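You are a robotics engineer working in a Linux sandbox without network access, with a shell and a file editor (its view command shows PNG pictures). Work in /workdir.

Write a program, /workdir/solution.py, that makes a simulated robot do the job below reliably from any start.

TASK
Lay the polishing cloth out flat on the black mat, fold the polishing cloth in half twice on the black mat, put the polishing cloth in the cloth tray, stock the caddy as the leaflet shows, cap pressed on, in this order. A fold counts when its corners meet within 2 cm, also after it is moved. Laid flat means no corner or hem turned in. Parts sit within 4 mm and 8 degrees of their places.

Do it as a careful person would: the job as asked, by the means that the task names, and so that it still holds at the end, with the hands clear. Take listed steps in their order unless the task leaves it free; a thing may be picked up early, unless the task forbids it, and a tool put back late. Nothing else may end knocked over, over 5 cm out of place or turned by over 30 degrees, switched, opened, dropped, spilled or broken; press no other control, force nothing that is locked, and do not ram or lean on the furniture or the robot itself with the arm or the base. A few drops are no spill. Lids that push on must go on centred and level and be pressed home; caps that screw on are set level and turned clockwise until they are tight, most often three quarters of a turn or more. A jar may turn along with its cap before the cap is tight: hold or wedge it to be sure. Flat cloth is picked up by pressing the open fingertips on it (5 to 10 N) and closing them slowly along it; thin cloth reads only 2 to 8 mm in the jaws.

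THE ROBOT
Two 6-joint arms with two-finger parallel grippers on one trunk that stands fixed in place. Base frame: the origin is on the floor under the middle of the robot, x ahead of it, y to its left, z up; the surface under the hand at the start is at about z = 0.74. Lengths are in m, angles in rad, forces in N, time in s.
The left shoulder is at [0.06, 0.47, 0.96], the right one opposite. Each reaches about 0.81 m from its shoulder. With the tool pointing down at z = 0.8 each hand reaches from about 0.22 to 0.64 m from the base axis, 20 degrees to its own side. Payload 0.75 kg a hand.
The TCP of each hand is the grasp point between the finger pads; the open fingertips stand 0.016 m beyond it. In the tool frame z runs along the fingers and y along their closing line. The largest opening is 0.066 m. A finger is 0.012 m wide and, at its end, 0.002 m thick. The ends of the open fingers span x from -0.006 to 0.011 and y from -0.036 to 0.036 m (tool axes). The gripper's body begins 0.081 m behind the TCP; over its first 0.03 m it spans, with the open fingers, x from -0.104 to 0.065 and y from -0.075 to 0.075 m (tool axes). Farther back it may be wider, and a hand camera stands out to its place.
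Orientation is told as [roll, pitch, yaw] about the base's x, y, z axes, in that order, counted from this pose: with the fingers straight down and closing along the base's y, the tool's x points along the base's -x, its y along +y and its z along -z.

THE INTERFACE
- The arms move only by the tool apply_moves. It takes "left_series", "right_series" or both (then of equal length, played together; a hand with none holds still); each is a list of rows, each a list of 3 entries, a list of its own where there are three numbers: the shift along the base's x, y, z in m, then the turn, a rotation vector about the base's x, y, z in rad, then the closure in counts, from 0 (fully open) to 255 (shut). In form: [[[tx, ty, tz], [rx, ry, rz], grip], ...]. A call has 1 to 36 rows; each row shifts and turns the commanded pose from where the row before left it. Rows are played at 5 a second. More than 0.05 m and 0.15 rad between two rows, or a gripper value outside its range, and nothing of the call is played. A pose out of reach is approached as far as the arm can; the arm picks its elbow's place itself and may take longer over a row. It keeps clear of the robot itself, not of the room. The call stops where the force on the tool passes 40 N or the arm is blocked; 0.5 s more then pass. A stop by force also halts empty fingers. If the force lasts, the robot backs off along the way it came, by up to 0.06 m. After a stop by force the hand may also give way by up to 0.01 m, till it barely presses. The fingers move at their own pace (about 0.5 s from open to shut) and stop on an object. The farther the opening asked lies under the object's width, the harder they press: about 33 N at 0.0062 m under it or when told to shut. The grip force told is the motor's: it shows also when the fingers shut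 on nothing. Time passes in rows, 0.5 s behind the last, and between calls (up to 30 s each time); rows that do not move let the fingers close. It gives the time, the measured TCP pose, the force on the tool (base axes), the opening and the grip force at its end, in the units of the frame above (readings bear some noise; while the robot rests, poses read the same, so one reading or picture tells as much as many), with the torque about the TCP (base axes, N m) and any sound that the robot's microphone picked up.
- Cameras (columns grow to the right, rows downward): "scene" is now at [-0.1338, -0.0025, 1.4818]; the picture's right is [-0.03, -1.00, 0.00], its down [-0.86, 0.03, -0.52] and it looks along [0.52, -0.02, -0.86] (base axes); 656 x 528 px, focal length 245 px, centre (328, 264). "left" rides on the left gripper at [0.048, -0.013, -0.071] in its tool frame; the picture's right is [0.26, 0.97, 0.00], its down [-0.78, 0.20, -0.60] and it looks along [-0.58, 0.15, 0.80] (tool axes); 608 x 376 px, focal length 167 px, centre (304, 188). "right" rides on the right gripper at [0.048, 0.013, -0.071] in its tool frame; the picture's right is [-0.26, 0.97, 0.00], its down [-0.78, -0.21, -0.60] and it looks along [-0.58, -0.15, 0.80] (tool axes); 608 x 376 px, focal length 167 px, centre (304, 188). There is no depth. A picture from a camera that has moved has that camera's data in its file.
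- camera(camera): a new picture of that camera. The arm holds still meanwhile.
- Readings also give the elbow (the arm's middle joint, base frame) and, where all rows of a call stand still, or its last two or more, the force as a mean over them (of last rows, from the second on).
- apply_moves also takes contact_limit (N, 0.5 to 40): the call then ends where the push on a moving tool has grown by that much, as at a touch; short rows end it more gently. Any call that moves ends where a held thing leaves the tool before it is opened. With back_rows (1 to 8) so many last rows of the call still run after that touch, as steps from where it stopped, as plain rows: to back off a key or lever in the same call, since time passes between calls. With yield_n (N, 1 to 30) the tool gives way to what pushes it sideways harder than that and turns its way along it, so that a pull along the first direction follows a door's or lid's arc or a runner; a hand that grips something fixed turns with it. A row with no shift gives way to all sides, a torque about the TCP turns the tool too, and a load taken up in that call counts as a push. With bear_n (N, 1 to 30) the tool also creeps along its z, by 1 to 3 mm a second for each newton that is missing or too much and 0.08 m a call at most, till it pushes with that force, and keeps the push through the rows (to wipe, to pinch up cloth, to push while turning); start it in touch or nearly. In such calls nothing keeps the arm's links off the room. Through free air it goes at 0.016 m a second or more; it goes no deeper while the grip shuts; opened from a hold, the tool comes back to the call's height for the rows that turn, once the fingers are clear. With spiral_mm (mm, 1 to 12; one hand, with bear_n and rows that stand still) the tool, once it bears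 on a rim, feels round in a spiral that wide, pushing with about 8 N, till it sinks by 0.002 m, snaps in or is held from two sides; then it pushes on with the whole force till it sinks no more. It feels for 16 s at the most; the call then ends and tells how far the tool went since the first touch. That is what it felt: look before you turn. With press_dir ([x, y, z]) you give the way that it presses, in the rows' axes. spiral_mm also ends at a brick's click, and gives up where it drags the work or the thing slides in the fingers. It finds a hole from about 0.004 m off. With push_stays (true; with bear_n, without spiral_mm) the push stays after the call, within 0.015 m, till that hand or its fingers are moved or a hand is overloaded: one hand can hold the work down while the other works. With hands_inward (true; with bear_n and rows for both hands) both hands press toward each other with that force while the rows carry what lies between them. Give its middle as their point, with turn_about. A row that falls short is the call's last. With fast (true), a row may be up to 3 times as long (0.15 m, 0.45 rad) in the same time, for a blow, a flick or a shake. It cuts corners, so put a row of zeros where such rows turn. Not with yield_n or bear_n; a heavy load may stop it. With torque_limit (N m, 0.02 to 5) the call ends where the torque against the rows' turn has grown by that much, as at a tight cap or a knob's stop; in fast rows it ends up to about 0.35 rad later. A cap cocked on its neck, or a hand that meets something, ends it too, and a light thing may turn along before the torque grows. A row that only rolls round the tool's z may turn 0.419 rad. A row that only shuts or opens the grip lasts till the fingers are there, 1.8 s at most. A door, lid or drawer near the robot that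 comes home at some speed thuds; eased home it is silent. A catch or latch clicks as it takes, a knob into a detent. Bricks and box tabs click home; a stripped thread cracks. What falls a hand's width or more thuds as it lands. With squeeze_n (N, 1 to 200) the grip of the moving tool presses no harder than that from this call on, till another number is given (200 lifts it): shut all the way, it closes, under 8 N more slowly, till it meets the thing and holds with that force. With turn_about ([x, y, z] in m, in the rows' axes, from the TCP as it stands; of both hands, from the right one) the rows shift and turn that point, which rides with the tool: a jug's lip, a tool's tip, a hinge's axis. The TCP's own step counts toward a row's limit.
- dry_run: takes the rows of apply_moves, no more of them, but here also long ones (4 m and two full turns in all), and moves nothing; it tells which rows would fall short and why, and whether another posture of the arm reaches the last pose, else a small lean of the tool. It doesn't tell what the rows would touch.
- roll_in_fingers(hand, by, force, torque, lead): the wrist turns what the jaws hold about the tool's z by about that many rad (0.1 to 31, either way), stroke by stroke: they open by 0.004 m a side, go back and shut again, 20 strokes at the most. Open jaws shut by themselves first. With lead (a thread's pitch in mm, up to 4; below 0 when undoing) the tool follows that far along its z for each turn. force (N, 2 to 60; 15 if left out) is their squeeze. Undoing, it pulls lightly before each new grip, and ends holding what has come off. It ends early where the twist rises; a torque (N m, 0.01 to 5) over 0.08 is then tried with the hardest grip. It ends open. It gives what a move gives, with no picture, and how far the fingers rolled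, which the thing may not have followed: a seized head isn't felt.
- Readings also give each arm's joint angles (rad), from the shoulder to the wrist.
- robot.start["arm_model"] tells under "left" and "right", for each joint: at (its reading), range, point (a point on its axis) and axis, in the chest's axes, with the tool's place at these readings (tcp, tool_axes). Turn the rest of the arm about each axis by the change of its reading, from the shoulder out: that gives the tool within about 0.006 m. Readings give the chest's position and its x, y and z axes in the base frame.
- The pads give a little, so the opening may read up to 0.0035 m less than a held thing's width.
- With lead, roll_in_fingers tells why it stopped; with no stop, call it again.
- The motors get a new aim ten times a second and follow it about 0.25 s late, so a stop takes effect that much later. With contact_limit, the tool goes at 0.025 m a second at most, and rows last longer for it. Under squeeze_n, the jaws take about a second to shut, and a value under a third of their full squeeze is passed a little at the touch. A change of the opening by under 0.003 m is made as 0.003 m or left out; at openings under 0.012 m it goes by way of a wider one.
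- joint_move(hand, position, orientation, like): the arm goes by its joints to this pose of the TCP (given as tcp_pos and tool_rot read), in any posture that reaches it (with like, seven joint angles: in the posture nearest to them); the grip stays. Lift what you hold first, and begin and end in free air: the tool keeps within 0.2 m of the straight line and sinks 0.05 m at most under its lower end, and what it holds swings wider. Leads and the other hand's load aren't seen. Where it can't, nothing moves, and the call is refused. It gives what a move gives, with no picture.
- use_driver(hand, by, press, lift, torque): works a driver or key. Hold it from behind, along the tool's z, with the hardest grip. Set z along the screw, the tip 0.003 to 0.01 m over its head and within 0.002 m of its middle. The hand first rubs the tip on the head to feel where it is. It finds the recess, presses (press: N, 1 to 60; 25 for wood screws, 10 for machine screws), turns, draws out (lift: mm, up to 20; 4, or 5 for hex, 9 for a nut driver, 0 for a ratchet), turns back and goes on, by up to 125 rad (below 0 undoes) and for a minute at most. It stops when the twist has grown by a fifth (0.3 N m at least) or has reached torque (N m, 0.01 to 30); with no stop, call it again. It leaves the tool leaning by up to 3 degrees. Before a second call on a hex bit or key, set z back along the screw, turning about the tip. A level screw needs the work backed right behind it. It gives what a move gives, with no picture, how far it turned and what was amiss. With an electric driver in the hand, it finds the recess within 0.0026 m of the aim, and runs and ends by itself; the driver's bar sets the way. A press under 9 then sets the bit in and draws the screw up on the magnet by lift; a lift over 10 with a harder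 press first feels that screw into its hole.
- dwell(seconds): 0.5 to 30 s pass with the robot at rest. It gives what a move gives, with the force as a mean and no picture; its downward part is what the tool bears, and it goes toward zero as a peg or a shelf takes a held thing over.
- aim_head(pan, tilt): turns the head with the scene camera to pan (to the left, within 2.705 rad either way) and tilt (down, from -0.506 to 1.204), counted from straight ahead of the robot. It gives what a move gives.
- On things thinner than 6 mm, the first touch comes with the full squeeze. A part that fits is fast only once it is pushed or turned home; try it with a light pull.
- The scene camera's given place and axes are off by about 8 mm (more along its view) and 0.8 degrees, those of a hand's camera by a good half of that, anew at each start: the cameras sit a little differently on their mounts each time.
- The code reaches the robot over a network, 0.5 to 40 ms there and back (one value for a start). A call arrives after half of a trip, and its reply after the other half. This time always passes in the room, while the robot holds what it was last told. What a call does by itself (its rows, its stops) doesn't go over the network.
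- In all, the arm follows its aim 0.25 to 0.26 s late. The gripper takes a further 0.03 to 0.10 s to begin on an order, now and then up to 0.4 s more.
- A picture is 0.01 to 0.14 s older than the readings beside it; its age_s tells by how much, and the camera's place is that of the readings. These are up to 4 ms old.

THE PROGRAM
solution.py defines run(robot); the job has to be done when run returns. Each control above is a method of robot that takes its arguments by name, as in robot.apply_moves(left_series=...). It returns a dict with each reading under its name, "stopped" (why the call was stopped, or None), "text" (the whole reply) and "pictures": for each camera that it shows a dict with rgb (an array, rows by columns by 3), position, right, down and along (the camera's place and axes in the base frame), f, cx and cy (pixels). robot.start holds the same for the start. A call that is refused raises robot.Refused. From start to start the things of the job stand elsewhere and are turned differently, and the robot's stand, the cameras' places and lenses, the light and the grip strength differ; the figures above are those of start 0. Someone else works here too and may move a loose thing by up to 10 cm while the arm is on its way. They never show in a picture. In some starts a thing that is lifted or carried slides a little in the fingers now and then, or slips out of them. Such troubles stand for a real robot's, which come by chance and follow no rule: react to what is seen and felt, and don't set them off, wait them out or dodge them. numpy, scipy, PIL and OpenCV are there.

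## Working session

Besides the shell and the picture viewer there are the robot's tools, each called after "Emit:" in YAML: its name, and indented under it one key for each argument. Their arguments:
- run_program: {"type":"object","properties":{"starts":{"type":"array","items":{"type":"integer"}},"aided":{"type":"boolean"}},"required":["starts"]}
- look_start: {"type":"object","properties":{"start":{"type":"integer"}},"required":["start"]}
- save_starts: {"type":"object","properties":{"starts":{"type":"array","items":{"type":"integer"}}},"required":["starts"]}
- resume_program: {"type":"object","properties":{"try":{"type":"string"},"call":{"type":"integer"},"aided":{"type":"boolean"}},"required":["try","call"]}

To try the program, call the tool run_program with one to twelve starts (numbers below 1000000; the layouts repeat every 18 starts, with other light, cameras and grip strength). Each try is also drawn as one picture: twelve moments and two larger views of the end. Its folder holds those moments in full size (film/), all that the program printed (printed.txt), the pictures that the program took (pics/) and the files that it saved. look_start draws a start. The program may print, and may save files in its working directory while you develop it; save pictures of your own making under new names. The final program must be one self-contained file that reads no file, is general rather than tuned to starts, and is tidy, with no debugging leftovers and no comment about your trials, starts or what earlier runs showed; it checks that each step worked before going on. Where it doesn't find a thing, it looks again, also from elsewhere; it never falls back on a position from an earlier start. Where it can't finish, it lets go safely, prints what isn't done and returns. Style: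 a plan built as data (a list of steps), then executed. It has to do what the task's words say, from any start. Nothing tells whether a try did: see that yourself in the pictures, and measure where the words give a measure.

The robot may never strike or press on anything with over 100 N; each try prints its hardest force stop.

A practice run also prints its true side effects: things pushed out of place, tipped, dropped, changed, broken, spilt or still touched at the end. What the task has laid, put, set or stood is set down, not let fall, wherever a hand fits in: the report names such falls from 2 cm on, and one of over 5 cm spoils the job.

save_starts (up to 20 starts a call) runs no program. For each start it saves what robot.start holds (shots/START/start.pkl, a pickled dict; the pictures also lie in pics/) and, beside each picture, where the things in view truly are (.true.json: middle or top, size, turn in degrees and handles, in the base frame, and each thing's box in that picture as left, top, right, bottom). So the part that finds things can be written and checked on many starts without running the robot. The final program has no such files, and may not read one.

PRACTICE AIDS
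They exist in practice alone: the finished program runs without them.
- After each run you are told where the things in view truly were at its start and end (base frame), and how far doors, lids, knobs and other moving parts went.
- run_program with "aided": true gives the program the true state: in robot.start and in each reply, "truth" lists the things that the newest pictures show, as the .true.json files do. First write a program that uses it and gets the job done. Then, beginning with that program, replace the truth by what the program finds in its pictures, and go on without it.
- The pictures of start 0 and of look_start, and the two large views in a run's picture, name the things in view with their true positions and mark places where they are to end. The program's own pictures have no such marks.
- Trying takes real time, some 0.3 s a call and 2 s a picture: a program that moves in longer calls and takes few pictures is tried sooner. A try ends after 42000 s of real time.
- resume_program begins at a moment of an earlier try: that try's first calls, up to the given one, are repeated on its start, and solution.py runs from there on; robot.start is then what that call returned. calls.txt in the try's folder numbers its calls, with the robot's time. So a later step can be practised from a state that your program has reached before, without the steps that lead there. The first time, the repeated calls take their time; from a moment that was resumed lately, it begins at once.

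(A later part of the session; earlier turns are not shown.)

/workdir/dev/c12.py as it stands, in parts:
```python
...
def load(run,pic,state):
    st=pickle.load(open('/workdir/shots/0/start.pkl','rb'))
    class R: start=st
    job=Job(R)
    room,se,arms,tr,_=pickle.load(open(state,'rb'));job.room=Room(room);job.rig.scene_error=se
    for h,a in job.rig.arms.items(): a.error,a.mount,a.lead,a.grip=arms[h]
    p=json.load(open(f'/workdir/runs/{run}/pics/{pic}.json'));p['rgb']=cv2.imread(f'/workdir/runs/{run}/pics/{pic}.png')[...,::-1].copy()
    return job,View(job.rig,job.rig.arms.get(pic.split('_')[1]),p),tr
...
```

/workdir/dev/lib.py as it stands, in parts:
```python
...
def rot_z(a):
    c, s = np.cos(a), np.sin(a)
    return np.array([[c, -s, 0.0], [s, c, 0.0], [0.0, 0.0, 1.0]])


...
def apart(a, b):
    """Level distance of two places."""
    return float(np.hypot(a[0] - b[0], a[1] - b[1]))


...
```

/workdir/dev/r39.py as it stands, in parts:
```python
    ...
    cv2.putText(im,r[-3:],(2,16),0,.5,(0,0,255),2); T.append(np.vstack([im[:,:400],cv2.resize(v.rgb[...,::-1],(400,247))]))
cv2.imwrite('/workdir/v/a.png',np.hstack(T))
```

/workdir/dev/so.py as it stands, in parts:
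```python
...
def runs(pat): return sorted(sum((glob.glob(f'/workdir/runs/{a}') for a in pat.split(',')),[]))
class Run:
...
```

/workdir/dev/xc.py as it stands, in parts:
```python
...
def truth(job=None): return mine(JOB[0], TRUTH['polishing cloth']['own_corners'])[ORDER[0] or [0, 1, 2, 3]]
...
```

```bash
cd /workdir && cat dev/x66.py | cut -c1-240; ls -d runs/167*; ls runs/167_start653 | tr '\n' ' '; ls runs/167_start653/pics | grep png | sort -n | tail -22 | tr '\n' ' '; cd dev; cat > r45.py <<'E'
from so import *
for d in runs('173*,175*,176*,177*'):
    r=Run(d); o=[]
    for st in ('turn','f2','tray'):
        e=[x for x in r.res if x['tag']=='end' and x['stage']==st]
        if not e: continue
        c=e[-1]['c']
        if st=='turn': o.append('t %2d %2d'%(apart(c[3],c[0])*1e3,apart(c[2],c[1])*1e3)); continue
        c=c[[1,2,3,0]]; dd=(c-c[0])*1e3
        if st=='tray': dd=dd@rot_z(1.5)
        o.append('%s x %3d %3d %3d y %3d %3d %3d W%2d'%(st,*dd[1:,0],*dd[1:,1],1e3*max(np.linalg.norm(a-b) for a in c for b in c)))
    sh=[x['extra'] for x in r.res if x['tag']=='shape' and x['extra'][1]<.2]
    print(r.name,*o,*['%d,%d'%(s[0]*1e3,s[1]*1e3) for s in sh[::2]])
E
python3 r45.py
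```

```text
def inspect(job, tag):
    rig = job.rig; L = rig.left
    cloth = Cloth(job.overview(), job.room, MAT_TOP + 0.006); c = at_height(cloth.corners[3], MAT_TOP)
    for k, (d, yaw, lean) in enumerate((([0.0, -0.01, 0.035], -1.57, 0.5), ([0.0, -0.03, 0.04], -2.3, 0.0), ([0.0, 0.02, 0.03], -1.7, 0.95))):
        try:
            L.grip = 0
            pose = L.within_reach(c + d, tool_axes(yaw, lean))
            if k: rig.follow({L: [pose]}); rig.call('dwell', seconds=0.5); v = rig.look(L)
            else: v = job.look_from(L, pose)
            keep('%s%d' % (tag, k), v)
        except Failed as e: say('no view', k)
def keep(tag, v):
    pickle.dump(dict(rgb=v.rgb, place=v.place, axes=v.axes, f=v.f, centre=v.centre, c=truth(), L=JOB[0].rig.left.pose, R=JOB[0].rig.right.pose), open('view_%s.pkl' % tag, 'wb'))
_probe = probe
def probe(rig, tag, extra=None):
    _probe(rig, tag, extra)
    if tag in KEEP:
        for n, a in (('S', None), ('L', rig.left), ('R', rig.right)): keep(tag + n, rig.look(a))
KEEP = ['spine', 'held', 'pinned', 'smooth', 'free', 'ironed']
_stage_end = stage_end
def stage_end(job, step, trouble=None):
    if SHORT.get(step.name) == 'f2': inspect(job, 'f2_')
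    _stage_end(job, step, trouble)
VARS = [{}]
def main(robot):
    V = variant() % len(VARS); globals().update(VARS[V]); say('V%d' % V); PROBES.extend(KEEP); STOP[0] = True
    try:
        job = JOB[0] = Job(Spy(robot)); undone = execute(job, PLAN[:8]); say(undone)
    except SystemError: pass
    finally: print(' | '.join(LINE))
runs/167_start648
runs/167_start649
runs/167_start650
runs/167_start653
runs/167_start655
runs/167_start657
runs/167_start658
runs/167_start659
calls.txt film film.png pics poses.txt printed.txt res.pkl solution.py state117.pkl state157.pkl state187.pkl state37.pkl state89.pkl 093_scene.png 106_scene.png 107_scene.png 108_scene.png 109_scene.png 126_left.png 138_scene.png 139_scene.png 140_scene.png 141_scene.png 159_left.png 169_scene.png 182_scene.png 183_scene.png 184_scene.png 185_scene.png 202_left.png 215_scene.png 216_scene.png 217_scene.png 218_scene.png 235_left.png 173_675 t  7  5 f2 x   5  -1   2 y  -1   1   0 W 8 tray x   6  -3  -2 y  -1  -2   1 W10 150,159 160,162
173_676 t  7  6 f2 x   4   0  12 y   1  -1 -15 W20 tray x   2   0   5 y   1  -3 -10 W13 147,155 155,167
173_677 t  6  6 f2 x   6   3  11 y   1   2 -12 W17
173_678 t  5  3 f2 x   4  -4 -14 y   0  -2   5 W19 tray x   2 -15 -29 y  -1  -3  10 W34 150,156 159,171
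173_679 t  6  4 f2 x   5  -6  -4 y  -1  -2  -7 W13 tray x   3 -10 -13 y  -3  -2   0 W16 147,154 158,158
173_680 t  4  3 f2 x   5   2   1 y   0  -3  -8 W10 tray x   3  -1  -3 y   0  -5  -4 W 9 150,156 159,163
173_681 t  6  5 f2 x   5   7   3 y   0  -4  -2 W 9 tray x   1   2  -2 y  -1 -11  -5 W12 141,155 161,162
173_682 t  7  5 f2 x   6   6   9 y   0   1 -11 W15 tray x   5   6   8 y   0   2   0 W 9 153,154 157,165
173_683 t  4  4 f2 x   4  -8   0 y   0  -2  -8 W13 tray x   2 -12 -11 y  -2  -1   1 W15 153,157 161,163
173_684 t  3  3 f2 x   2   0   0 y   0  -3  -1 W 7 tray x   1  -9 -14 y  -1  -4   4 W17 142,153
173_685 t  3  3 f2 x   4   3   4 y   0  -3 -14 W16 tray x   3   3  -1 y   0  -3  -5 W 7 150,153 154,159
173_686 t  1  1 f2 x   1  -6 -13 y   1  -3  -6 W17 tray x   1 -10 -17 y   1   0   4 W21 150,157 164,165
175_699 t  6  5 f2 x   5   4   4 y  -1  -4  -1 W 7 tray x   3   3   4 y  -2  -7  -1 W 9 151,153 159,165
175_700 t  5  7 f2 x   4   5   6 y   4   6   4 W 9 tray x   2   5   1 y   3   5  10 W12 146,154 155,163
175_701 t  6  4 f2 x   5   6  11 y   1   3  -3 W12 tray x   6   6   6 y  -1  -1  -2 W 8 145,156 153,168
175_702 t  7  6 f2 x   6   9  17 y   4   6  -2 W17 tray x   7  13  12 y   2   3   1 W14 149,156 155,162
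175_703 t  4  4 f2 x   4  10   6 y   2   3   1 W11 tray x   4   9   4 y   1   2   5 W10 144,157 155,165
175_704 t  5  6 f2 x   5   6  12 y   1   1  -5 W14 tray x   5   8   4 y   0   0   1 W10 156,156 156,163
175_719 t  3  2 f2 x   3   5   4 y   2   5   3 W 8 tray x   5   6   5 y   0   0   1 W 7 145,152 152,165
175_720 t  7  3 f2 x   4  12  16 y   2  -2   0 W17 tray x   2   4   4 y   0  -9   0 W11 149,156 152,167
175_722 t  7  3 f2 x   4  -2   4 y   2   3  -3 W10 tray x   2  -3  -2 y   1   3   1 W 7 145,157 155,157
175_737 t  5  4 f2 x   6   8  16 y   1   2   6 W18 tray x   7   2   5 y   0   2  12 W14 153,158 159,171
175_738 t  3  7 f2 x   0   3   6 y   6   5   5 W10 tray x   1   0   0 y   5   0   2 W 7 148,155 155,165
175_740 t  5  5 f2 x   5   6  12 y   2   4  -3 W13 tray x   6   1  -2 y   0   0   0 W10 145,154 158,166
176_741 t  6  4 f2 x   5  -5   5 y   0   3  -8 W16 tray x   4  -7   5 y   0   2  -9 W17 151,155 157,159
176_742 t  7  6 f2 x   5   1   2 y   1   0   0 W 6 tray x   7   1   0 y  -2  -7  -6 W 9 151,151 160,165
176_743 t  6  6 f2 x   5  -5  -6 y   0   4   2 W13 tray x   5  -9 -15 y  -1   7  13 W25 145,156 161,167
176_744 t  6  6 f2 x   3   7  17 y   1   0 -15 W24 tray x   2   6   7 y  -1  -3  -4 W 9 150,154 157,158
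176_745 t  2  1 f2 x   1   8   4 y   0   1   2 W 8 tray x   1   7   2 y   1   1  10 W11 148,156 159,164
176_746 t  5  4 f2 x   4  -5  -7 y   2   3   4 W13 tray x   5  -8 -11 y   0   2   5 W19 151,155 160,165
176_747 t  9  5 f2 x   7   1   3 y   1   3 -12 W16 tray x   8   7   5 y   1   5  -6 W12 151,154 157,165
176_748 t  7  5 f2 x   4   1  10 y   0  -2  -4 W12 tray x   2  -1   0 y   0  -6  -2 W 7 144,154 156,162
176_749 t  5  3 f2 x   2   7  11 y   1   0   0 W12 tray x   2   8   5 y   0  -2   4 W 9 150,156 156,157
176_750 t  8  6 f2 x   7   8  18 y   1   0   1 W18 tray x   5  10   9 y   0   0   7 W12 146,153 158,168
176_751 t  5  2 f2 x   1   2   2 y   0  -1  -3 W 7 tray x   2   2   3 y   0  -4   1 W 6 145,156 153,159
176_752 t  4  3 f2 x   3   6   7 y  -1  -3 -12 W15 tray x   3   6  -3 y  -2  -6   0 W12 143,154 156,158
177_753 t  5  5 f2 x   5  -2   6 y   0  -7 -10 W12 tray x   4  -3  -2 y   0  -9  -8 W12 151,156 161,165
177_754 t  5  5 f2 x   5   6   8 y   1  -1 -10 W14 tray x   4   5   8 y   1   0  -4 W10 149,154 154,163
177_755 t  5  3 f2 x   5   0   0 y   0   1   4 W 8 tray x   5  -2  -3 y  -2   0   7 W13 142,157 156,164
177_756 t  6  7 f2 x   6   0   0 y   2   1   5 W 9 tray x   6  -2  -7 y   2   1   7 W15 153,154 163,164
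177_757 t  9  5 f2 x   5  14  13 y   2 -10 -11 W18 tray x   4  10   0 y   1 -13  -4 W17 145,158 158,169
177_758 t  3  5 f2 x   1   2  10 y   5   9   3 W12 tray x   2   6   5 y   3   6   6 W 9 147,156 156,167
177_759 t  4  4 f2 x   3   0   4 y   2   3  -2 W 7 tray x   0   0  -1 y   1   0   2 W 5 145,157 152,170
177_760 t  3  7 f2 x   2   4   7 y   5   6   9 W13 tray x   3   7   5 y   3   4  12 W14 147,152 157,167
177_761 t  4  4 f2 x   4  -2   1 y   0   3  -2 W 8 tray x   4   2   3 y  -2   3   0 W 6 146,155 155,158
177_762 t  5  4 f2 x   3   3   6 y   1  -4  -2 W 8 tray x   2   1   0 y   1  -9  -6 W11 148,152 162,162
177_763 t  5  4 f2 x   5   9   8 y   1  -1  -2 W11 tray x   2   7   0 y   1   0   6 W 9 147,155 155,165
177_764 t  5  4 f2 x   0  -1   0 y   3   0   6 W12 tray x   0   1   2 y   3   0   7 W 9 152,154 153,167
```

```bash
cd /workdir && ls runs/16[78]*/view_f2_0.pkl | tr '\n' ' '; ls runs/167_start649/*.pkl | xargs -n1 basename | tr '\n' ' '; cd dev; cat > r46.py <<'E'
from so import *
ims=[]
for d in runs(sys.argv[1]):
  for tag in sys.argv[2].split(','):
    f=f'{d}/view_{tag}.pkl'
    if not os.path.exists(f): continue
    v=pickle.load(open(f,'rb')); p=(v['c']-v['place'])@v['axes']; px=p[:,:2]/p[:,2:]*v['f']+v['centre']
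    m=px.mean(0).astype(int); H=int(sys.argv[3]); S=300/(2*H)
    im=cv2.getRectSubPix(np.ascontiguousarray(v['rgb'][...,::-1]).astype(np.uint8),(2*H,2*H),(float(m[0]),float(m[1]))); im=cv2.resize(im,(300,300),interpolation=cv2.INTER_CUBIC)
    for k,q in zip('4123',px): cv2.circle(im,tuple(((q-m+H)*S).astype(int)),2,{'4':(0,0,255),'3':(255,0,255),'2':(255,0,0),'1':(255,255,0)}[k],-1)
    cv2.putText(im,d[-3:]+tag,(3,14),0,.5,(255,255,255),1); ims.append(im)
while len(ims)%4: ims.append(ims[0]*0)
cv2.imwrite('/workdir/v/a.png',np.vstack([np.hstack(ims[i:i+4]) for i in range(0,len(ims),4)]))
E
python3 r46.py '167_start649,167_start650,167_start658' f2_0,f2_1,f2_2,smoothR 60
```

```text
runs/167_start648/view_f2_0.pkl runs/167_start649/view_f2_0.pkl runs/167_start650/view_f2_0.pkl runs/167_start655/view_f2_0.pkl runs/167_start657/view_f2_0.pkl runs/167_start658/view_f2_0.pkl runs/168_start660/view_f2_0.pkl runs/168_start661/view_f2_0.pkl runs/168_start662/view_f2_0.pkl runs/168_start663/view_f2_0.pkl runs/168_start664/view_f2_0.pkl runs/168_start667/view_f2_0.pkl runs/168_start669/view_f2_0.pkl runs/168_start670/view_f2_0.pkl runs/168_start671/view_f2_0.pkl runs/168_start672/view_f2_0.pkl runs/168_start673/view_f2_0.pkl runs/168_start674/view_f2_0.pkl res.pkl state100.pkl state134.pkl state147.pkl state299.pkl state338.pkl state37.pkl view_f2_0.pkl view_f2_1.pkl view_f2_2.pkl view_freeL.pkl view_freeR.pkl view_freeS.pkl view_heldL.pkl view_heldR.pkl view_heldS.pkl view_ironedL.pkl view_ironedR.pkl view_ironedS.pkl view_pinnedL.pkl view_pinnedR.pkl view_pinnedS.pkl view_smoothL.pkl view_smoothR.pkl view_smoothS.pkl view_spineL.pkl view_spineR.pkl view_spineS.pkl 
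```

View /workdir/v/a.png

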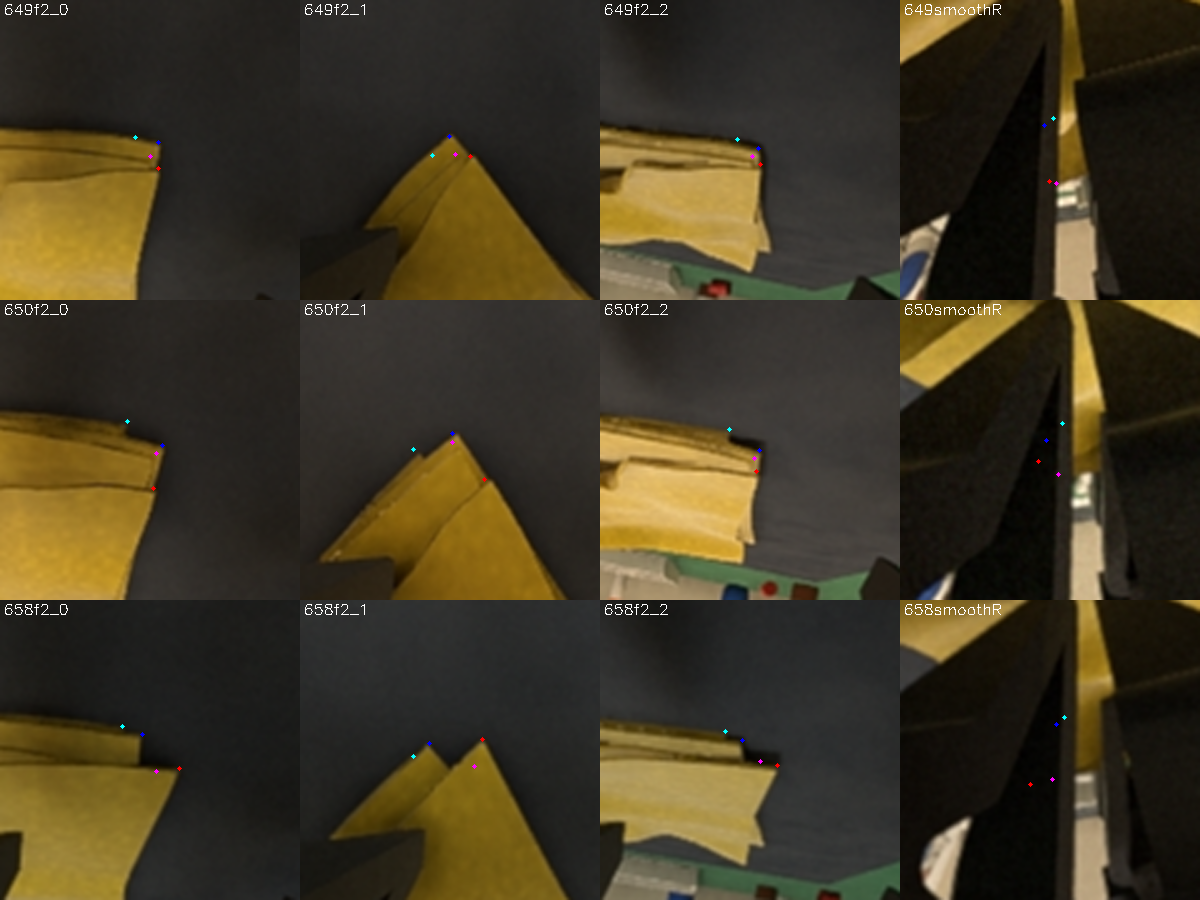

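```bash
cd /workdir/dev; cat > r47.py <<'E'
from so import *
def D(c,rot=0): c=c[[1,2,3,0]]; return ((c-c[:2].mean(0))*1e3)@rot_z(rot)
for pat,tags in (('173*,175*,176*,177*',['held']),('167*,168*',['held','pinned','smooth','free','ironed'])):
    rows=[]
    for d in runs(pat):
        r=Run(d); g=lambda t,s=None:([x['c'] for x in r.res if x['tag']==t and (s is None or x['stage']==s)] or [None])[-1]
        if g('end','tray') is None: continue
        yaw=np.radians((r.truth['cloth tray']['yaw']+45)%90-45)
        rows.append([D(g(t)) for t in tags]+[D(g('end','f2')),D(g('end','tray'),1.5+yaw)])
    A=np.array(rows); print(pat,len(A))
    for L in (2,3):
      for ax in (0,1):
        y=A[:,-1,L,ax]; s='L%d %s tray %.1f+-%.1f'%(L+1,'xy'[ax],y.mean(),y.std())
        for i,t in enumerate(tags+['f2']):
            x=A[:,i,L,ax]; k=np.polyfit(x,y,1); X=np.c_[A[:,i,2:,ax],np.ones(len(y))]; k2=np.linalg.lstsq(X,y,rcond=None)[0]
            s+=' | %s %.0f+-%.1f k%.1f res %.1f/%.1f'%(t,x.mean(),x.std(),k[0],(y-np.polyval(k,x)).std(),(y-X@k2).std())
        print(s)
E
python3 r47.py; python3 r46.py '167_start649,167_start650,167_start658' heldL,pinnedL,pinnedR,smoothL 110
```

```text
173*,175*,176*,177* 47
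L3 x tray -0.5+-6.6 | held -2+-4.8 k1.0 res 4.6/4.6 | f2 1+-5.3 k1.1 res 3.0/2.9
L3 y tray -1.5+-4.6 | held -10+-4.1 k0.8 res 3.1/2.8 | f2 -0+-3.7 k1.1 res 2.1/2.1
L4 x tray -2.5+-7.9 | held 0+-6.9 k0.3 res 7.6/7.2 | f2 3+-7.1 k0.9 res 4.5/4.5
L4 y tray 1.3+-5.9 | held -20+-8.4 k0.0 res 5.9/5.5 | f2 -3+-6.2 k0.7 res 3.6/3.6
167*,168* 18
L3 x tray -1.2+-7.8 | held -7+-6.8 k0.8 res 5.3/5.2 | pinned -8+-7.6 k0.8 res 4.8/4.8 | smooth -8+-7.5 k0.8 res 4.8/4.7 | free -2+-6.9 k1.0 res 3.3/3.3 | ironed -2+-6.5 k1.1 res 3.5/3.5 | f2 -2+-6.6 k1.0 res 3.6/3.6
L3 y tray 0.1+-10.8 | held -9+-8.0 k1.3 res 3.9/3.5 | pinned -7+-8.0 k1.2 res 4.3/3.9 | smooth -7+-7.8 k1.3 res 3.7/3.5 | free 1+-10.2 k1.0 res 1.5/1.5 | ironed 1+-10.3 k1.0 res 1.2/1.2 | f2 1+-10.4 k1.0 res 1.1/1.1
L4 x tray -2.0+-7.9 | held -6+-11.6 k0.0 res 7.9/4.6 | pinned -5+-11.8 k0.1 res 7.8/4.0 | smooth -2+-7.1 k0.9 res 4.9/3.7 | free 3+-7.3 k0.9 res 3.9/3.7 | ironed 0+-7.7 k0.8 res 4.5/3.8 | f2 0+-7.9 k0.8 res 4.4/3.9
L4 y tray 0.7+-12.4 | held -22+-9.1 k0.1 res 12.3/7.5 | pinned -20+-10.0 k0.2 res 12.3/7.4 | smooth -19+-8.4 k0.2 res 12.3/7.5 | free -10+-10.9 k1.1 res 4.8/4.6 | ironed -3+-11.6 k1.0 res 2.8/2.6 | f2 -3+-11.7 k1.0 res 2.9/2.7
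```

View /workdir/v/a.png

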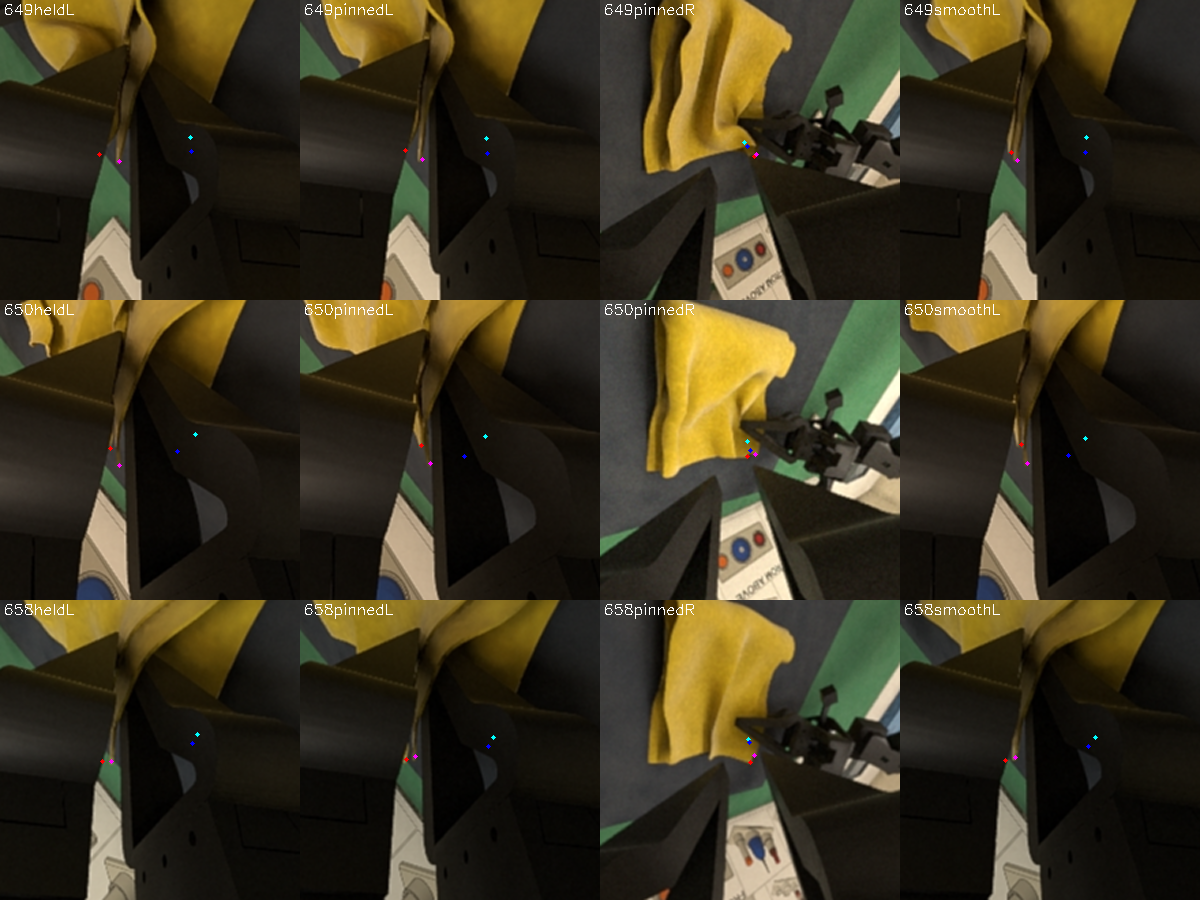

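```bash
cd /workdir && sed -n 1,143p dev/src/40_cloth.py; sed -n 165,206p dev/src/40_cloth.py; sed -n 247,317p dev/src/40_cloth.py; python3 - <<'E'
import cv2,numpy as np
ims=[]
for n in (294,315,334,345,356,374,389,391,412,424,435,447,472,485,496,508,519,551,566,581,596,611,624,637,652,687,699,714,728,743):
    im=cv2.imread(f'runs/180_start770/pics/{n}_scene.png')[225:345,255:425]; im=cv2.resize(im,(200,141)); cv2.putText(im,str(n),(4,14),0,.45,(0,0,255),1); ims.append(im)
cv2.imwrite('v/a.png',np.vstack([np.hstack(ims[i:i+6]) for i in range(0,30,6)]))
E
```

```text
# ---------------------------------------------------------------- handling the cloth

CLOTH_SIDE = 0.30
# The near, right, far and left hem are at least so long where they have no ruck.
SMOOTH_HEMS = np.array([0.294, 0.299, 0.294, 0.299])
CLOTH_IN_JAWS = 0.0009
PINCH_OPENING = 0.048
PINCH_FORCE = 8.0
DRAG_REACH = 0.69
STROKE_REACH = 0.71
FRONT = 0.29
OPEN_AREA = 0.07
HALVED_AREA = 0.05
CORNER_SPAN = 0.24
# Way to go and height of the fingertips while the cloth, hanging from a hem, is drawn down on the mat.
LAY_OPEN = ((0.27, 0.32), (0.27, 0.30), (0.285, 0.27), (0.27, 0.245), (0.15, 0.145), (0.005, 0.014))


@dataclass
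class Hold:
    """A pinch: its place, the tool's yaw and lean, and what it costs the arm."""
    arm: Arm
    point: np.ndarray
    yaw: float
    lean: float
    cost: float = 0.0

    def pose(self, height=0.0):
        axes = tool_axes(self.yaw, self.lean)
        return self.point + height * UP - axes @ FINGERTIP, axes


def surface_under(room, point):
    return at_height(point, MAT_TOP if room.mat_margin(point) > -0.02 else TABLE)


def holds_at(arm, point, across, twist=0.0):
    """The ways to pinch at a point with the jaws closing about along `across`, best first."""
    holds = []
    for side, off, lean in itertools.product((-1, 1), np.unique([-twist, -twist / 2, 0.0, twist / 2, twist]),
                                             np.arange(-0.7, 0.75, 0.1)):
        hold = Hold(arm, point, bearing(across) + side * np.pi / 2 + off, lean)
        hold.cost = (max(arm.strain(hold.pose(h)) for h in (0.0, 0.03)) + 2 * abs(lean) + 2 * abs(off)
                     + 0.1 * abs(wrap(hold.yaw - arm.outward(point))))
        if np.isfinite(hold.cost):
            holds.append(hold)
    return sorted(holds, key=lambda hold: hold.cost)


def pinch(rig, holds, opening=PINCH_OPENING):
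    """Presses the open fingertips on the cloth and gathers it between them."""
    for attempt in range(3):
        empty = [hold for hold in holds if attempt == 0 or hold.arm.width < CLOTH_IN_JAWS]
        for hold in empty:
            hold.arm.grip = closure(opening + 0.006 * attempt)
        if attempt == 0:
            rig.swing({h.arm: h.arm.within_reach(h.point + 0.09 * UP, h.pose()[1]) for h in holds})
        else:
            rig.follow({h.arm: [h.pose(0.025)] for h in empty}, 0.008)
        low = {hold.arm: hold.pose(0.007) for hold in empty}
        rig.follow({arm: [pose] for arm, pose in low.items()}, 0.018)
        rig.settle(low, 0.001, 3)
        rig.press(low, PINCH_FORCE + 2 * attempt)
        rig.nudge({arm: 0 * UP for arm in low}, 255, rows=7)
        rig.ease(low)
        if all(hold.arm.width > CLOTH_IN_JAWS for hold in holds):
            return
    rig.open_to([hold.arm for hold in holds], opening)
    raise Failed("the fingers did not pick the cloth up")


def convey(rig, goals, pace):
    """Takes the hands to their poses; the cloth must stay in the jaws."""
    for _ in range(3):
        stopped = rig.follow({arm: [pose] for arm, pose in goals.items()}, pace)
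        if any(arm.width < CLOTH_IN_JAWS / 2 for arm in goals):
            raise Failed("the cloth slipped out of the fingers")
        if not stopped:
            break
        if "left the tool" not in stopped:
            raise Failed("a hand struck something")


def carry(rig, routes, pace=0.018):
    """Takes the fingertips through their places and axes, leaning where the reach asks for it."""
    for station in zip(*routes.values()):
        convey(rig, {arm: arm.within_reach(*pose) for arm, pose in zip(routes, station)}, pace)


def spread(rig, outward):
    """Lets go with the fingertips on the mat, so that they smooth the pinch out."""
    rig.press(outward, 5.0)
    rig.nudge({arm: way * PINCH_OPENING / 2 for arm, way in outward.items()}, closure(PINCH_OPENING), rows=5)
    rig.ease(outward)


def tauten(rig, most):
    """Parts the hands till the cloth between them is taut; gives their span."""
    span = apart(rig.left.tip, rig.right.tip)
    while span < most:
        line = unit(at_height(rig.left.tip - rig.right.tip, 0.0))
        carry(rig, {arm: [(arm.tip + arm.side * 0.004 * line, arm.pose[1])] for arm in rig.arms.values()})
        before, span = span, apart(rig.left.tip, rig.right.tip)
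        if span < before + 0.003 or (rig.right.force - rig.left.force) @ line > 2 * 6.0:
            break
    return span


def best_place(cloth, room, yaw):
    """Where on the mat the open cloth has most room."""
    free = cloth.free_mat(room)
    side = np.linspace(-1, 1, 31)
    border = np.r_[[(a, b, 0) for a in side for b in (-1, 1)], [(a, b, 0) for a in (-1, 1) for b in side]]
    border = border @ rot_z(yaw).T * CLOTH_SIDE / 2
    steps = np.arange(-0.06, 0.061, 0.005)
    places = room.mat + np.array([(x, y, 0.0) for x in steps for y in steps])
    clear = cloth.plan.at(free, places[:, None] + border).min(1)
    liked = room.mat + [-0.03, 0.0, 0.0]
    return places[np.argmax(np.minimum(clear, 0.03) - 0.1 * np.linalg.norm(places - liked, axis=1))]


def drag(job, cloth, goal):
    """Draws the cloth by its leading hem, raised so that it clears the mat's edge."""
    rig, room = job.rig, job.room
    way = max(quarters(room.mat_yaw), key=lambda n: n @ (goal - cloth.middle))
    normal = max(quarters(cloth.yaw), key=lambda n: n @ way)
    point = surface_under(room, cloth.rim(cloth.middle, way) - 0.02 * normal)
    length = (goal - point) @ way + (0.0 if cloth.area > OPEN_AREA else CLOTH_SIDE / 2)
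    options = []
    for arm in rig.arms.values():
        steps = [s for s in np.linspace(0, max(length, 0.05), 41) if apart(point + s * way, arm.shoulder) < DRAG_REACH]
        for hold in holds_at(arm, point, np.cross(UP, normal), 0.3)[:1] if steps else ():
            options.append((max(steps) - 0.02 * hold.cost, max(steps), hold))
    if not options:
        raise Failed("the cloth is out of reach")
    _, length, hold = max(options, key=lambda option: option[0])
    pinch(rig, [hold], 0.045)
    axes = tool_axes(hold.yaw)
    carry(rig, {hold.arm: [(at_height(point + share * length * way, MAT_TOP + height), axes)
                           for share, height in ((0.15, 0.03), (0.7, 0.03), (1.0, 0.01))]}, 0.02)
    spread(rig, {hold.arm: 0 * UP})


def corner_strokes(job, cloth, goal):
    """Strokes that take the two corners that lag most toward their places round `goal`."""
    rig, room = job.rig, job.room
    normals = quarters(room.mat_yaw)
    wanted = goal + (normals + np.roll(normals, 1, 0)) * CLOTH_SIDE / 2
    lags = [(wanted - cloth.corners)[[k, (k + 1) % 4]].mean(0) @ normals[k] for k in range(4)]
    partly_off = room.mat_margin(cloth.corners[[0, 3]]).min() < -0.02 and lags[1] > 0.03
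    usable = cloth.plan.places[(cloth.depth > 0.011) & (cloth.free_mat(room, 0.02) > 0.028)]
    for k in [1] if partly_off else np.argsort(lags)[::-1][:2]:
        ends = [k, (k + 1) % 4]
        if not len(usable):
            break
        starts = np.array([at_height(usable[np.linalg.norm(usable - c, axis=1).argmin()], MAT_TOP)
                           for c in cloth.corners[ends]])
        offsets = (starts - cloth.corners[ends]) * [1, 1, 0]
        if np.linalg.norm(offsets, axis=1).max() > 0.08:
            continue
        goals = wanted[ends] + offsets @ rot_z(room.mat_yaw - cloth.yaw).T
        if partly_off:
            goals += min(0.0, (starts[0] - goals[0]) @ normals[2]) * normals[2]
        for share, arms in itertools.product(np.arange(1.0, 0.19, -0.05), itertools.permutations(rig.arms.values())):
            lines = {arm: np.linspace(a, a + share * (b - a), 4) for arm, a, b in zip(arms, starts, goals)}
            if routes := stroke_routes(lines):
                return routes
    return None


def stretch_strokes(job, cloth):
    """Where a ruck shortens a hem: strokes of both hands that draw its ends apart."""
    k = np.argmax(SMOOTH_HEMS - cloth.hems)
    if cloth.hems[k] > SMOOTH_HEMS[k] or cloth.lags.max() > 0.04 or cloth.area < OPEN_AREA:
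        return None
    ends = cloth.corners[[k, (k + 1) % 4]]
    along, pull = unit(ends[1] - ends[0]), min(CLOTH_SIDE - cloth.hems[k], 0.035) / 2 + 0.009
    for inset, arms in itertools.product((0.025, 0.05, 0.075, 0.1), itertools.permutations(job.rig.arms.values())):
        middle = at_height(ends.mean(0) + inset * np.cross(UP, along), MAT_TOP)
        routes = stroke_routes({arm: cloth.rim(middle, way) + np.outer([-0.02, pull - 0.02], way)
                                for arm, way in zip(arms, (along, -along))})
        if routes:
            return routes
    return None

def hang_and_lay(rig, holds, stations):
    """Lifts both pinches till the cloth hangs, draws it taut, and takes it through the stations."""
    middle = (rig.left.tip + rig.right.tip) / 2
    spokes = [(hold.arm.tip - middle) * [1, 1, 0] for hold in holds]

    def go(route, pace):
        carry(rig, {hold.arm: [(np.array([x, middle[1], MAT_TOP + height]) + spoke, rot_y(-tilt) @ hold.pose()[1])
                               for x, height, tilt in route] for hold, spoke in zip(holds, spokes)}, pace)

    go([(middle[0], stations[0][1], 0.0)], 0.02)
    span = tauten(rig, apart(*spokes) + 0.006)
    spokes = [span / 2 * unit(spoke) for spoke in spokes]
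    go(stations[:1], 0.02)
    rig.call("dwell", seconds=1.0)
    probe(rig, 'freed')  # DBG
    go(stations[1:], 0.015)


def shake_out(job, cloth, goal):
    """Hangs the cloth from the sounder of its near and far hems, and lays it down behind that.
    A halved cloth is taken by its hems, which are turned to the far side first."""
    if cloth.sides[1] < CORNER_SPAN < cloth.sides[0]:
        swivel(job, cloth, cloth.yaw + np.pi / 2, 0.0)
        cloth = Cloth(job.overview(), job.room)
    near_is_sounder = cloth.hems[0] - cloth.lags[:2].sum() > cloth.hems[2] - cloth.lags[2:].sum()
    way = -1 if near_is_sounder and cloth.area > HALVED_AREA else 1
    corners, holds = cloth.corners[[0, 1] if way < 0 else [3, 2]], []
    leftward = unit(corners[0] - corners[1])
    inward = way * np.cross(UP, leftward)
    for arm, corner in zip(job.rig.arms.values(), corners):
        point = cloth.rim(corner - 0.03 * arm.side * leftward + 0.05 * inward, -inward) + 0.018 * inward
        holds += holds_at(arm, surface_under(job.room, point), leftward, 0.2)[:1]
    if len(holds) < 2 or apart(*corners) < CORNER_SPAN:
        raise Failed("the hands cannot take two corners")
    pinch(job.rig, holds, 0.045)
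    end = goal[0] + way * (CLOTH_SIDE / 2 - 0.018)
    hang_and_lay(job.rig, holds, [(end - way * to_go, height, 0.0) for to_go, height in LAY_OPEN])
    spread(job.rig, {hold.arm: hold.arm.side * leftward for hold in holds})


def lay_flat(job):
    """Drags and strokes the cloth to its place, stretches it there, and shakes it out where that is in vain."""
    stretches, patience = 2, 5
    for _ in range(20):
        cloth = job.seek(Cloth)
        goal = best_place(cloth, job.room, job.room.mat_yaw)
        in_place = (apart(cloth.centre, goal) < 0.02
                    and cloth.plan.at(cloth.free_mat(job.room), cloth.outline).min() > 0.006)
        patience -= apart(cloth.centre, goal) < 0.1 and not cloth.is_flat
        stretch = in_place and stretches and stretch_strokes(job, cloth)
        report(job, cloth, in_place)  # DBG
        if in_place and cloth.is_flat and not stretch:
            return
        try:
            if not patience:
                stretches, patience = 3, 5
                note('SHAKE')  # DBG
                shake_out(job, cloth, goal)
            elif stretch:
                stretches -= 1
                stroke(job.rig, stretch)
            elif routes := corner_strokes(job, cloth, goal):
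                stroke(job.rig, routes)
            else:
                drag(job, cloth, goal)
        except Failed as trouble:
            print(f"Laying the cloth out again: {trouble}.")
            let_cloth_go(job)
    raise Failed("the cloth does not lie flat")
```

View /workdir/v/a.png

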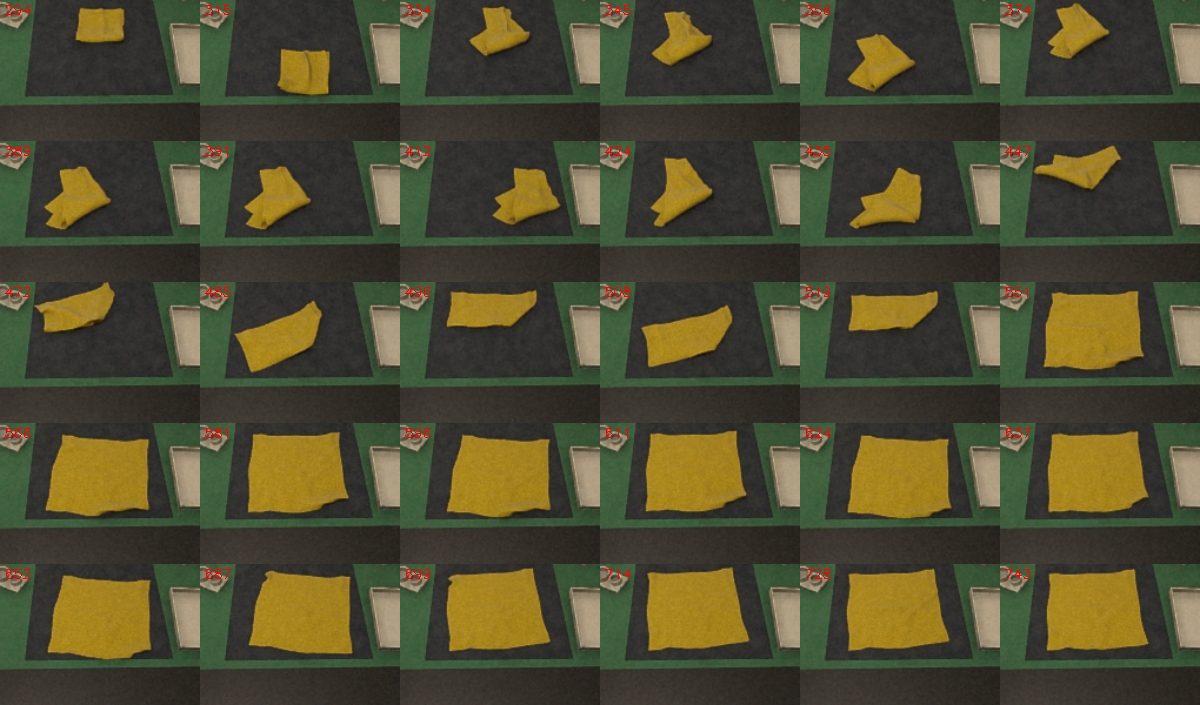

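```bash
cd /workdir/dev && cp -r src src_180 && sed -n 1,58p src/25_survey.py | sed -n 18,58p; grep -n "def tool_axes" -A6 src/*.py; sed -n 1,200p xh.py | cut -c1-200 | head -30; grep -n "class Cloth" -A62 src/30_see.py; grep -n "class Plan" -A32 src/*.py | cut -d- -f3-; grep -n "def is_yellow" -A5 src/*.py | cut -d- -f3-
```

```text
    """The rig and what is known of the room and the things."""

    def __init__(self, robot):
        self.rig = Rig(robot)
        self.room = self.tray = self.caddy = self.caddy_home = self.leaflet = None
        self.parts, self.stocked = {}, []
        self.cap_pressed = False
        self.fold_heading = 0.0

    def rest_pose(self, arm):
        return np.array([0.2, arm.side * 0.44, 1.03]), tool_axes(-arm.side * 0.2)

    def off_wall(self, pose):
        """The pose, moved so far from the side wall that the hand can turn."""
        return np.maximum(pose[0], [-np.inf, self.room.right + 0.17, -np.inf]) if self.room else pose[0], pose[1]

    def lift(self, *arms):
        """Takes the fingertips straight up, above all that stands on the table, and away from the wall."""
        low = [arm for arm in arms if arm.tip[2] < CLEAR_HEIGHT - 0.018]
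        if not low:
            return
        try:
            high = {arm: arm.within_reach(at_height(arm.tip, CLEAR_HEIGHT), arm.pose[1]) for arm in low}
            self.rig.follow({arm: [pose, self.off_wall(pose)] for arm, pose in high.items()}, 0.035)
        except Failed:
            self.rig.nudge({arm: (CLEAR_HEIGHT - arm.tip[2]) * UP for arm in low}, rows=6)

    def approach(self, arm, pose):
        """Brings an empty hand over the table, and straight down to a pose."""
        above = arm.within_reach(at_height(pose[0], max(pose[0][2], CLEAR_HEIGHT + 0.01)), pose[1], np.zeros(3))
        self.park(*(other for other in self.rig.arms.values() if other is not arm))
        self.lift(arm)
        self.rig.swing({arm: self.off_wall(above)})
        if self.rig.follow({arm: [above, pose]}):
            raise Failed("a hand struck something")

    def look_from(self, arm, pose):
        self.approach(arm, pose)
        self.rig.call("dwell", seconds=0.5)
        return self.rig.look(arm)

src/00_base.py:81:def tool_axes(yaw, lean=0.0):
src/00_base.py-82-    """Fingers closing level, across the way `yaw`, and leaning that way by `lean`."""
src/00_base.py-83-    return rot_z(yaw) @ rot_y(-lean) @ FINGERS_DOWN
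src/00_base.py-84-
src/00_base.py-85-
def variant():
    for i in range(100):
        try:
            os.close(os.open('/workdir/v/lock%d' % i, os.O_CREAT | os.O_EXCL)); return i
        except FileExistsError: pass

71:class Cloth:
72-    """The cloth's outline from above. Its corners run near left, near right, far right, far left;
73-    each lags behind a corner of the box round the outline, and a hem runs from it to the next."""
74-
75-    def __init__(self, view, room, z=MAT_TOP + 0.001):
76-        self.plan = plan = table_plan(view, room, z)
77-        parts = blobs(is_yellow(plan.rgb), 4000)
78-        if not parts:
79-            raise Failed("the cloth is not in view")
80-        tint = np.minimum(plan.rgb[..., 0], plan.rgb[..., 1]) - plan.rgb[..., 2]
81-        rim = cv2.dilate(parts[0].astype(np.uint8), np.ones((5, 5))) > 0
82-        core = cv2.erode(parts[0].astype(np.uint8), np.ones((7, 7))) > 0
83-        self.mask = ndimage.binary_fill_holes(blobs(core | rim & (tint > 0.48 * np.median(tint[parts[0]])), 1)[0])
84-        self.outline = plan.outline(self.mask)
85-        self.area = self.mask.sum() * plan.step ** 2
86-        self.middle = plan.places[self.mask].mean(0)
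87-        self.centre, yaw, sides = box_around(self.outline)
88-        quarter = int(np.round(yaw / (np.pi / 2)))
89-        self.yaw, self.sides = yaw - quarter * np.pi / 2, np.roll(sides, quarter)
90-        self.ahead, self.leftward = heading(self.yaw), heading(self.yaw + np.pi / 2)
91-        normals = quarters(self.yaw) * np.tile(self.sides, 2)[:, None] / 2
92-        box = self.centre + normals + np.roll(normals, 1, 0)
93-        self.depth = ndimage.distance_transform_edt(self.mask) * plan.step
94-        if self.area < min(OPEN_AREA, 0.85 * sides.prod()):
95-            self.yaw = room.mat_yaw
96-        diagonals = quarters(self.yaw) + np.roll(quarters(self.yaw), 1, 0)
97-        self.corners = np.array([self.outline[np.argmax(self.outline @ d)] + 0.001 * d for d in diagonals])
98-        self.hems = np.linalg.norm(np.roll(self.corners, -1, 0) - self.corners, axis=1)
99-        self.lags = np.linalg.norm(box - self.corners, axis=1)
100-
101-    @property
102-    def is_flat(self):
103-        """All four corners are out, and no hem is turned in."""
104-        edges = np.roll(self.corners, -1, 0) - self.corners
105-        inside = np.abs(np.cross(self.outline[:, None] - self.corners, edges)[..., 2] / self.hems).min(1)
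106-        square = [tip.place for tip in self.tips() if tip.doubt < 1.6]
107-        return (self.hems.min() > 0.285 and self.area > 0.086 and inside.max() < 0.016
108-                and all(any(apart(corner, place) < 0.01 for place in square) for corner in self.corners))
109-
110-    def tips(self):
111-        """Points of the outline that look like a corner of the hem."""
112-        smooth = ndimage.gaussian_filter1d(self.outline, 1.5, axis=0, mode="wrap")
113-        run = np.r_[0.0, np.cumsum(np.linalg.norm(np.diff(smooth, axis=0), axis=1))]
114-        ring = np.stack([np.interp(np.arange(0.0, run[-1], 0.001), run, c) for c in smooth.T], 1)
115-        back, on = np.roll(ring, 24, 0) - ring, np.roll(ring, -24, 0) - ring
116-        sense = np.sign(np.cross(ring, np.roll(ring, -1, 0))[:, 2].sum())
117-        angles = np.arctan2(sense * np.cross(on, back)[:, 2], (on * back).sum(1)) % (2 * np.pi)
118-        tips = []
119-        for k in np.nonzero((angles == ndimage.minimum_filter1d(angles, 41, mode="wrap")) & (angles < 2.25))[0]:
120-            legs = [ring[(k + side * np.arange(7, 38)) % len(ring)] for side in (-1, 1)]
121-            ways = [unit(leg[-8:].mean(0) - leg[:8].mean(0)) for leg in legs]
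122-            bent = sum(np.std(np.cross(leg, way)[:, 2]) for leg, way in zip(legs, ways))
123-            doubt = abs(np.arccos(np.clip(ways[0] @ ways[1], -1, 1)) - np.pi / 2) / 0.35 + bent / 0.002
124-            tips.append(Tip(ring[k] - 0.002 * unit(ways[0] + ways[1]), ways, doubt))
125-        return tips
126-
127-    def free_mat(self, room, beyond=0.0):
128-        """For each place of the plan, how far it is from the mat's edge and from other things."""
129-        plan = self.plan
130-        inside = room.mat_margin(plan.places) > 0
131-        bare = inside & ~ndimage.binary_dilation(self.mask, iterations=5)
132-        bright = plan.rgb.max(-1)
133-        things = ndimage.binary_opening(bare & (bright > 1.9 * np.percentile(bright[bare], 30)), iterations=3)
src/30_see.py:8:class Plan:
    """A picture redrawn as seen from above, on one level."""

    def __init__(self, view, z, low, high, step=0.001):
        self.low, self.step, self.z = np.asarray(low, float)[:2], step, z
        xs, ys = (np.arange(low[k], high[k], step) for k in (0, 1))
        self.places = np.dstack(np.meshgrid(xs, ys, [z], indexing="ij"))
        pixels = view.pixels(self.places).astype(np.float32)
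        seen = view.shows(pixels) & ((self.places - view.place) @ view.axes[:, 2] > 0.01)
        self.rgb, self.balanced = (cv2.remap(image, pixels, None, cv2.INTER_CUBIC).astype(np.float32) * seen[..., None]
                                   for image in (view.rgb, view.balanced))

    def outline(self, mask):
        contours, _ = cv2.findContours(mask.astype(np.uint8), cv2.RETR_EXTERNAL, cv2.CHAIN_APPROX_NONE)
        contour = max(contours, key=cv2.contourArea)[:, 0, ::-1]
        return np.c_[self.low + self.step * contour, np.full(len(contour), self.z)]

    def at(self, image, points):
        cells = (np.asarray(points)[..., :2] - self.low) / self.step
        return ndimage.map_coordinates(image.astype(np.float32), np.moveaxis(cells, -1, 0), order=1)


def table_plan(view, room, z, step=0.001):
    return Plan(view, z, (room.near - 0.01, room.right), (room.far - 0.12, room.left + 0.08), step)


def blobs(mask, least):
    """The mask's connected parts of at least `least` pixels, largest first."""
    count, labels, stats, _ = cv2.connectedComponentsWithStats(mask.astype(np.uint8))
    order = sorted(range(1, count), key=lambda k: -stats[k, 4])
    return [labels == k for k in order if stats[k, 4] >= least]


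src/30_see.py:41:def is_yellow(c):
    r, g, b = c[..., 0], c[..., 1], c[..., 2]
    return (g > 0.64 * r) & (g < 1.08 * r) & (b < 0.47 * g) & (r > 40)


src/30_see.py:46:def is_yellowish(c):
    """Tells the cloth from the mat also in shadow, and where it shines at a low angle."""
    r, g, b = c[..., 0], c[..., 1], c[..., 2]
    return (b < 0.7 * g - 7) & (g < 1.08 * r)
```

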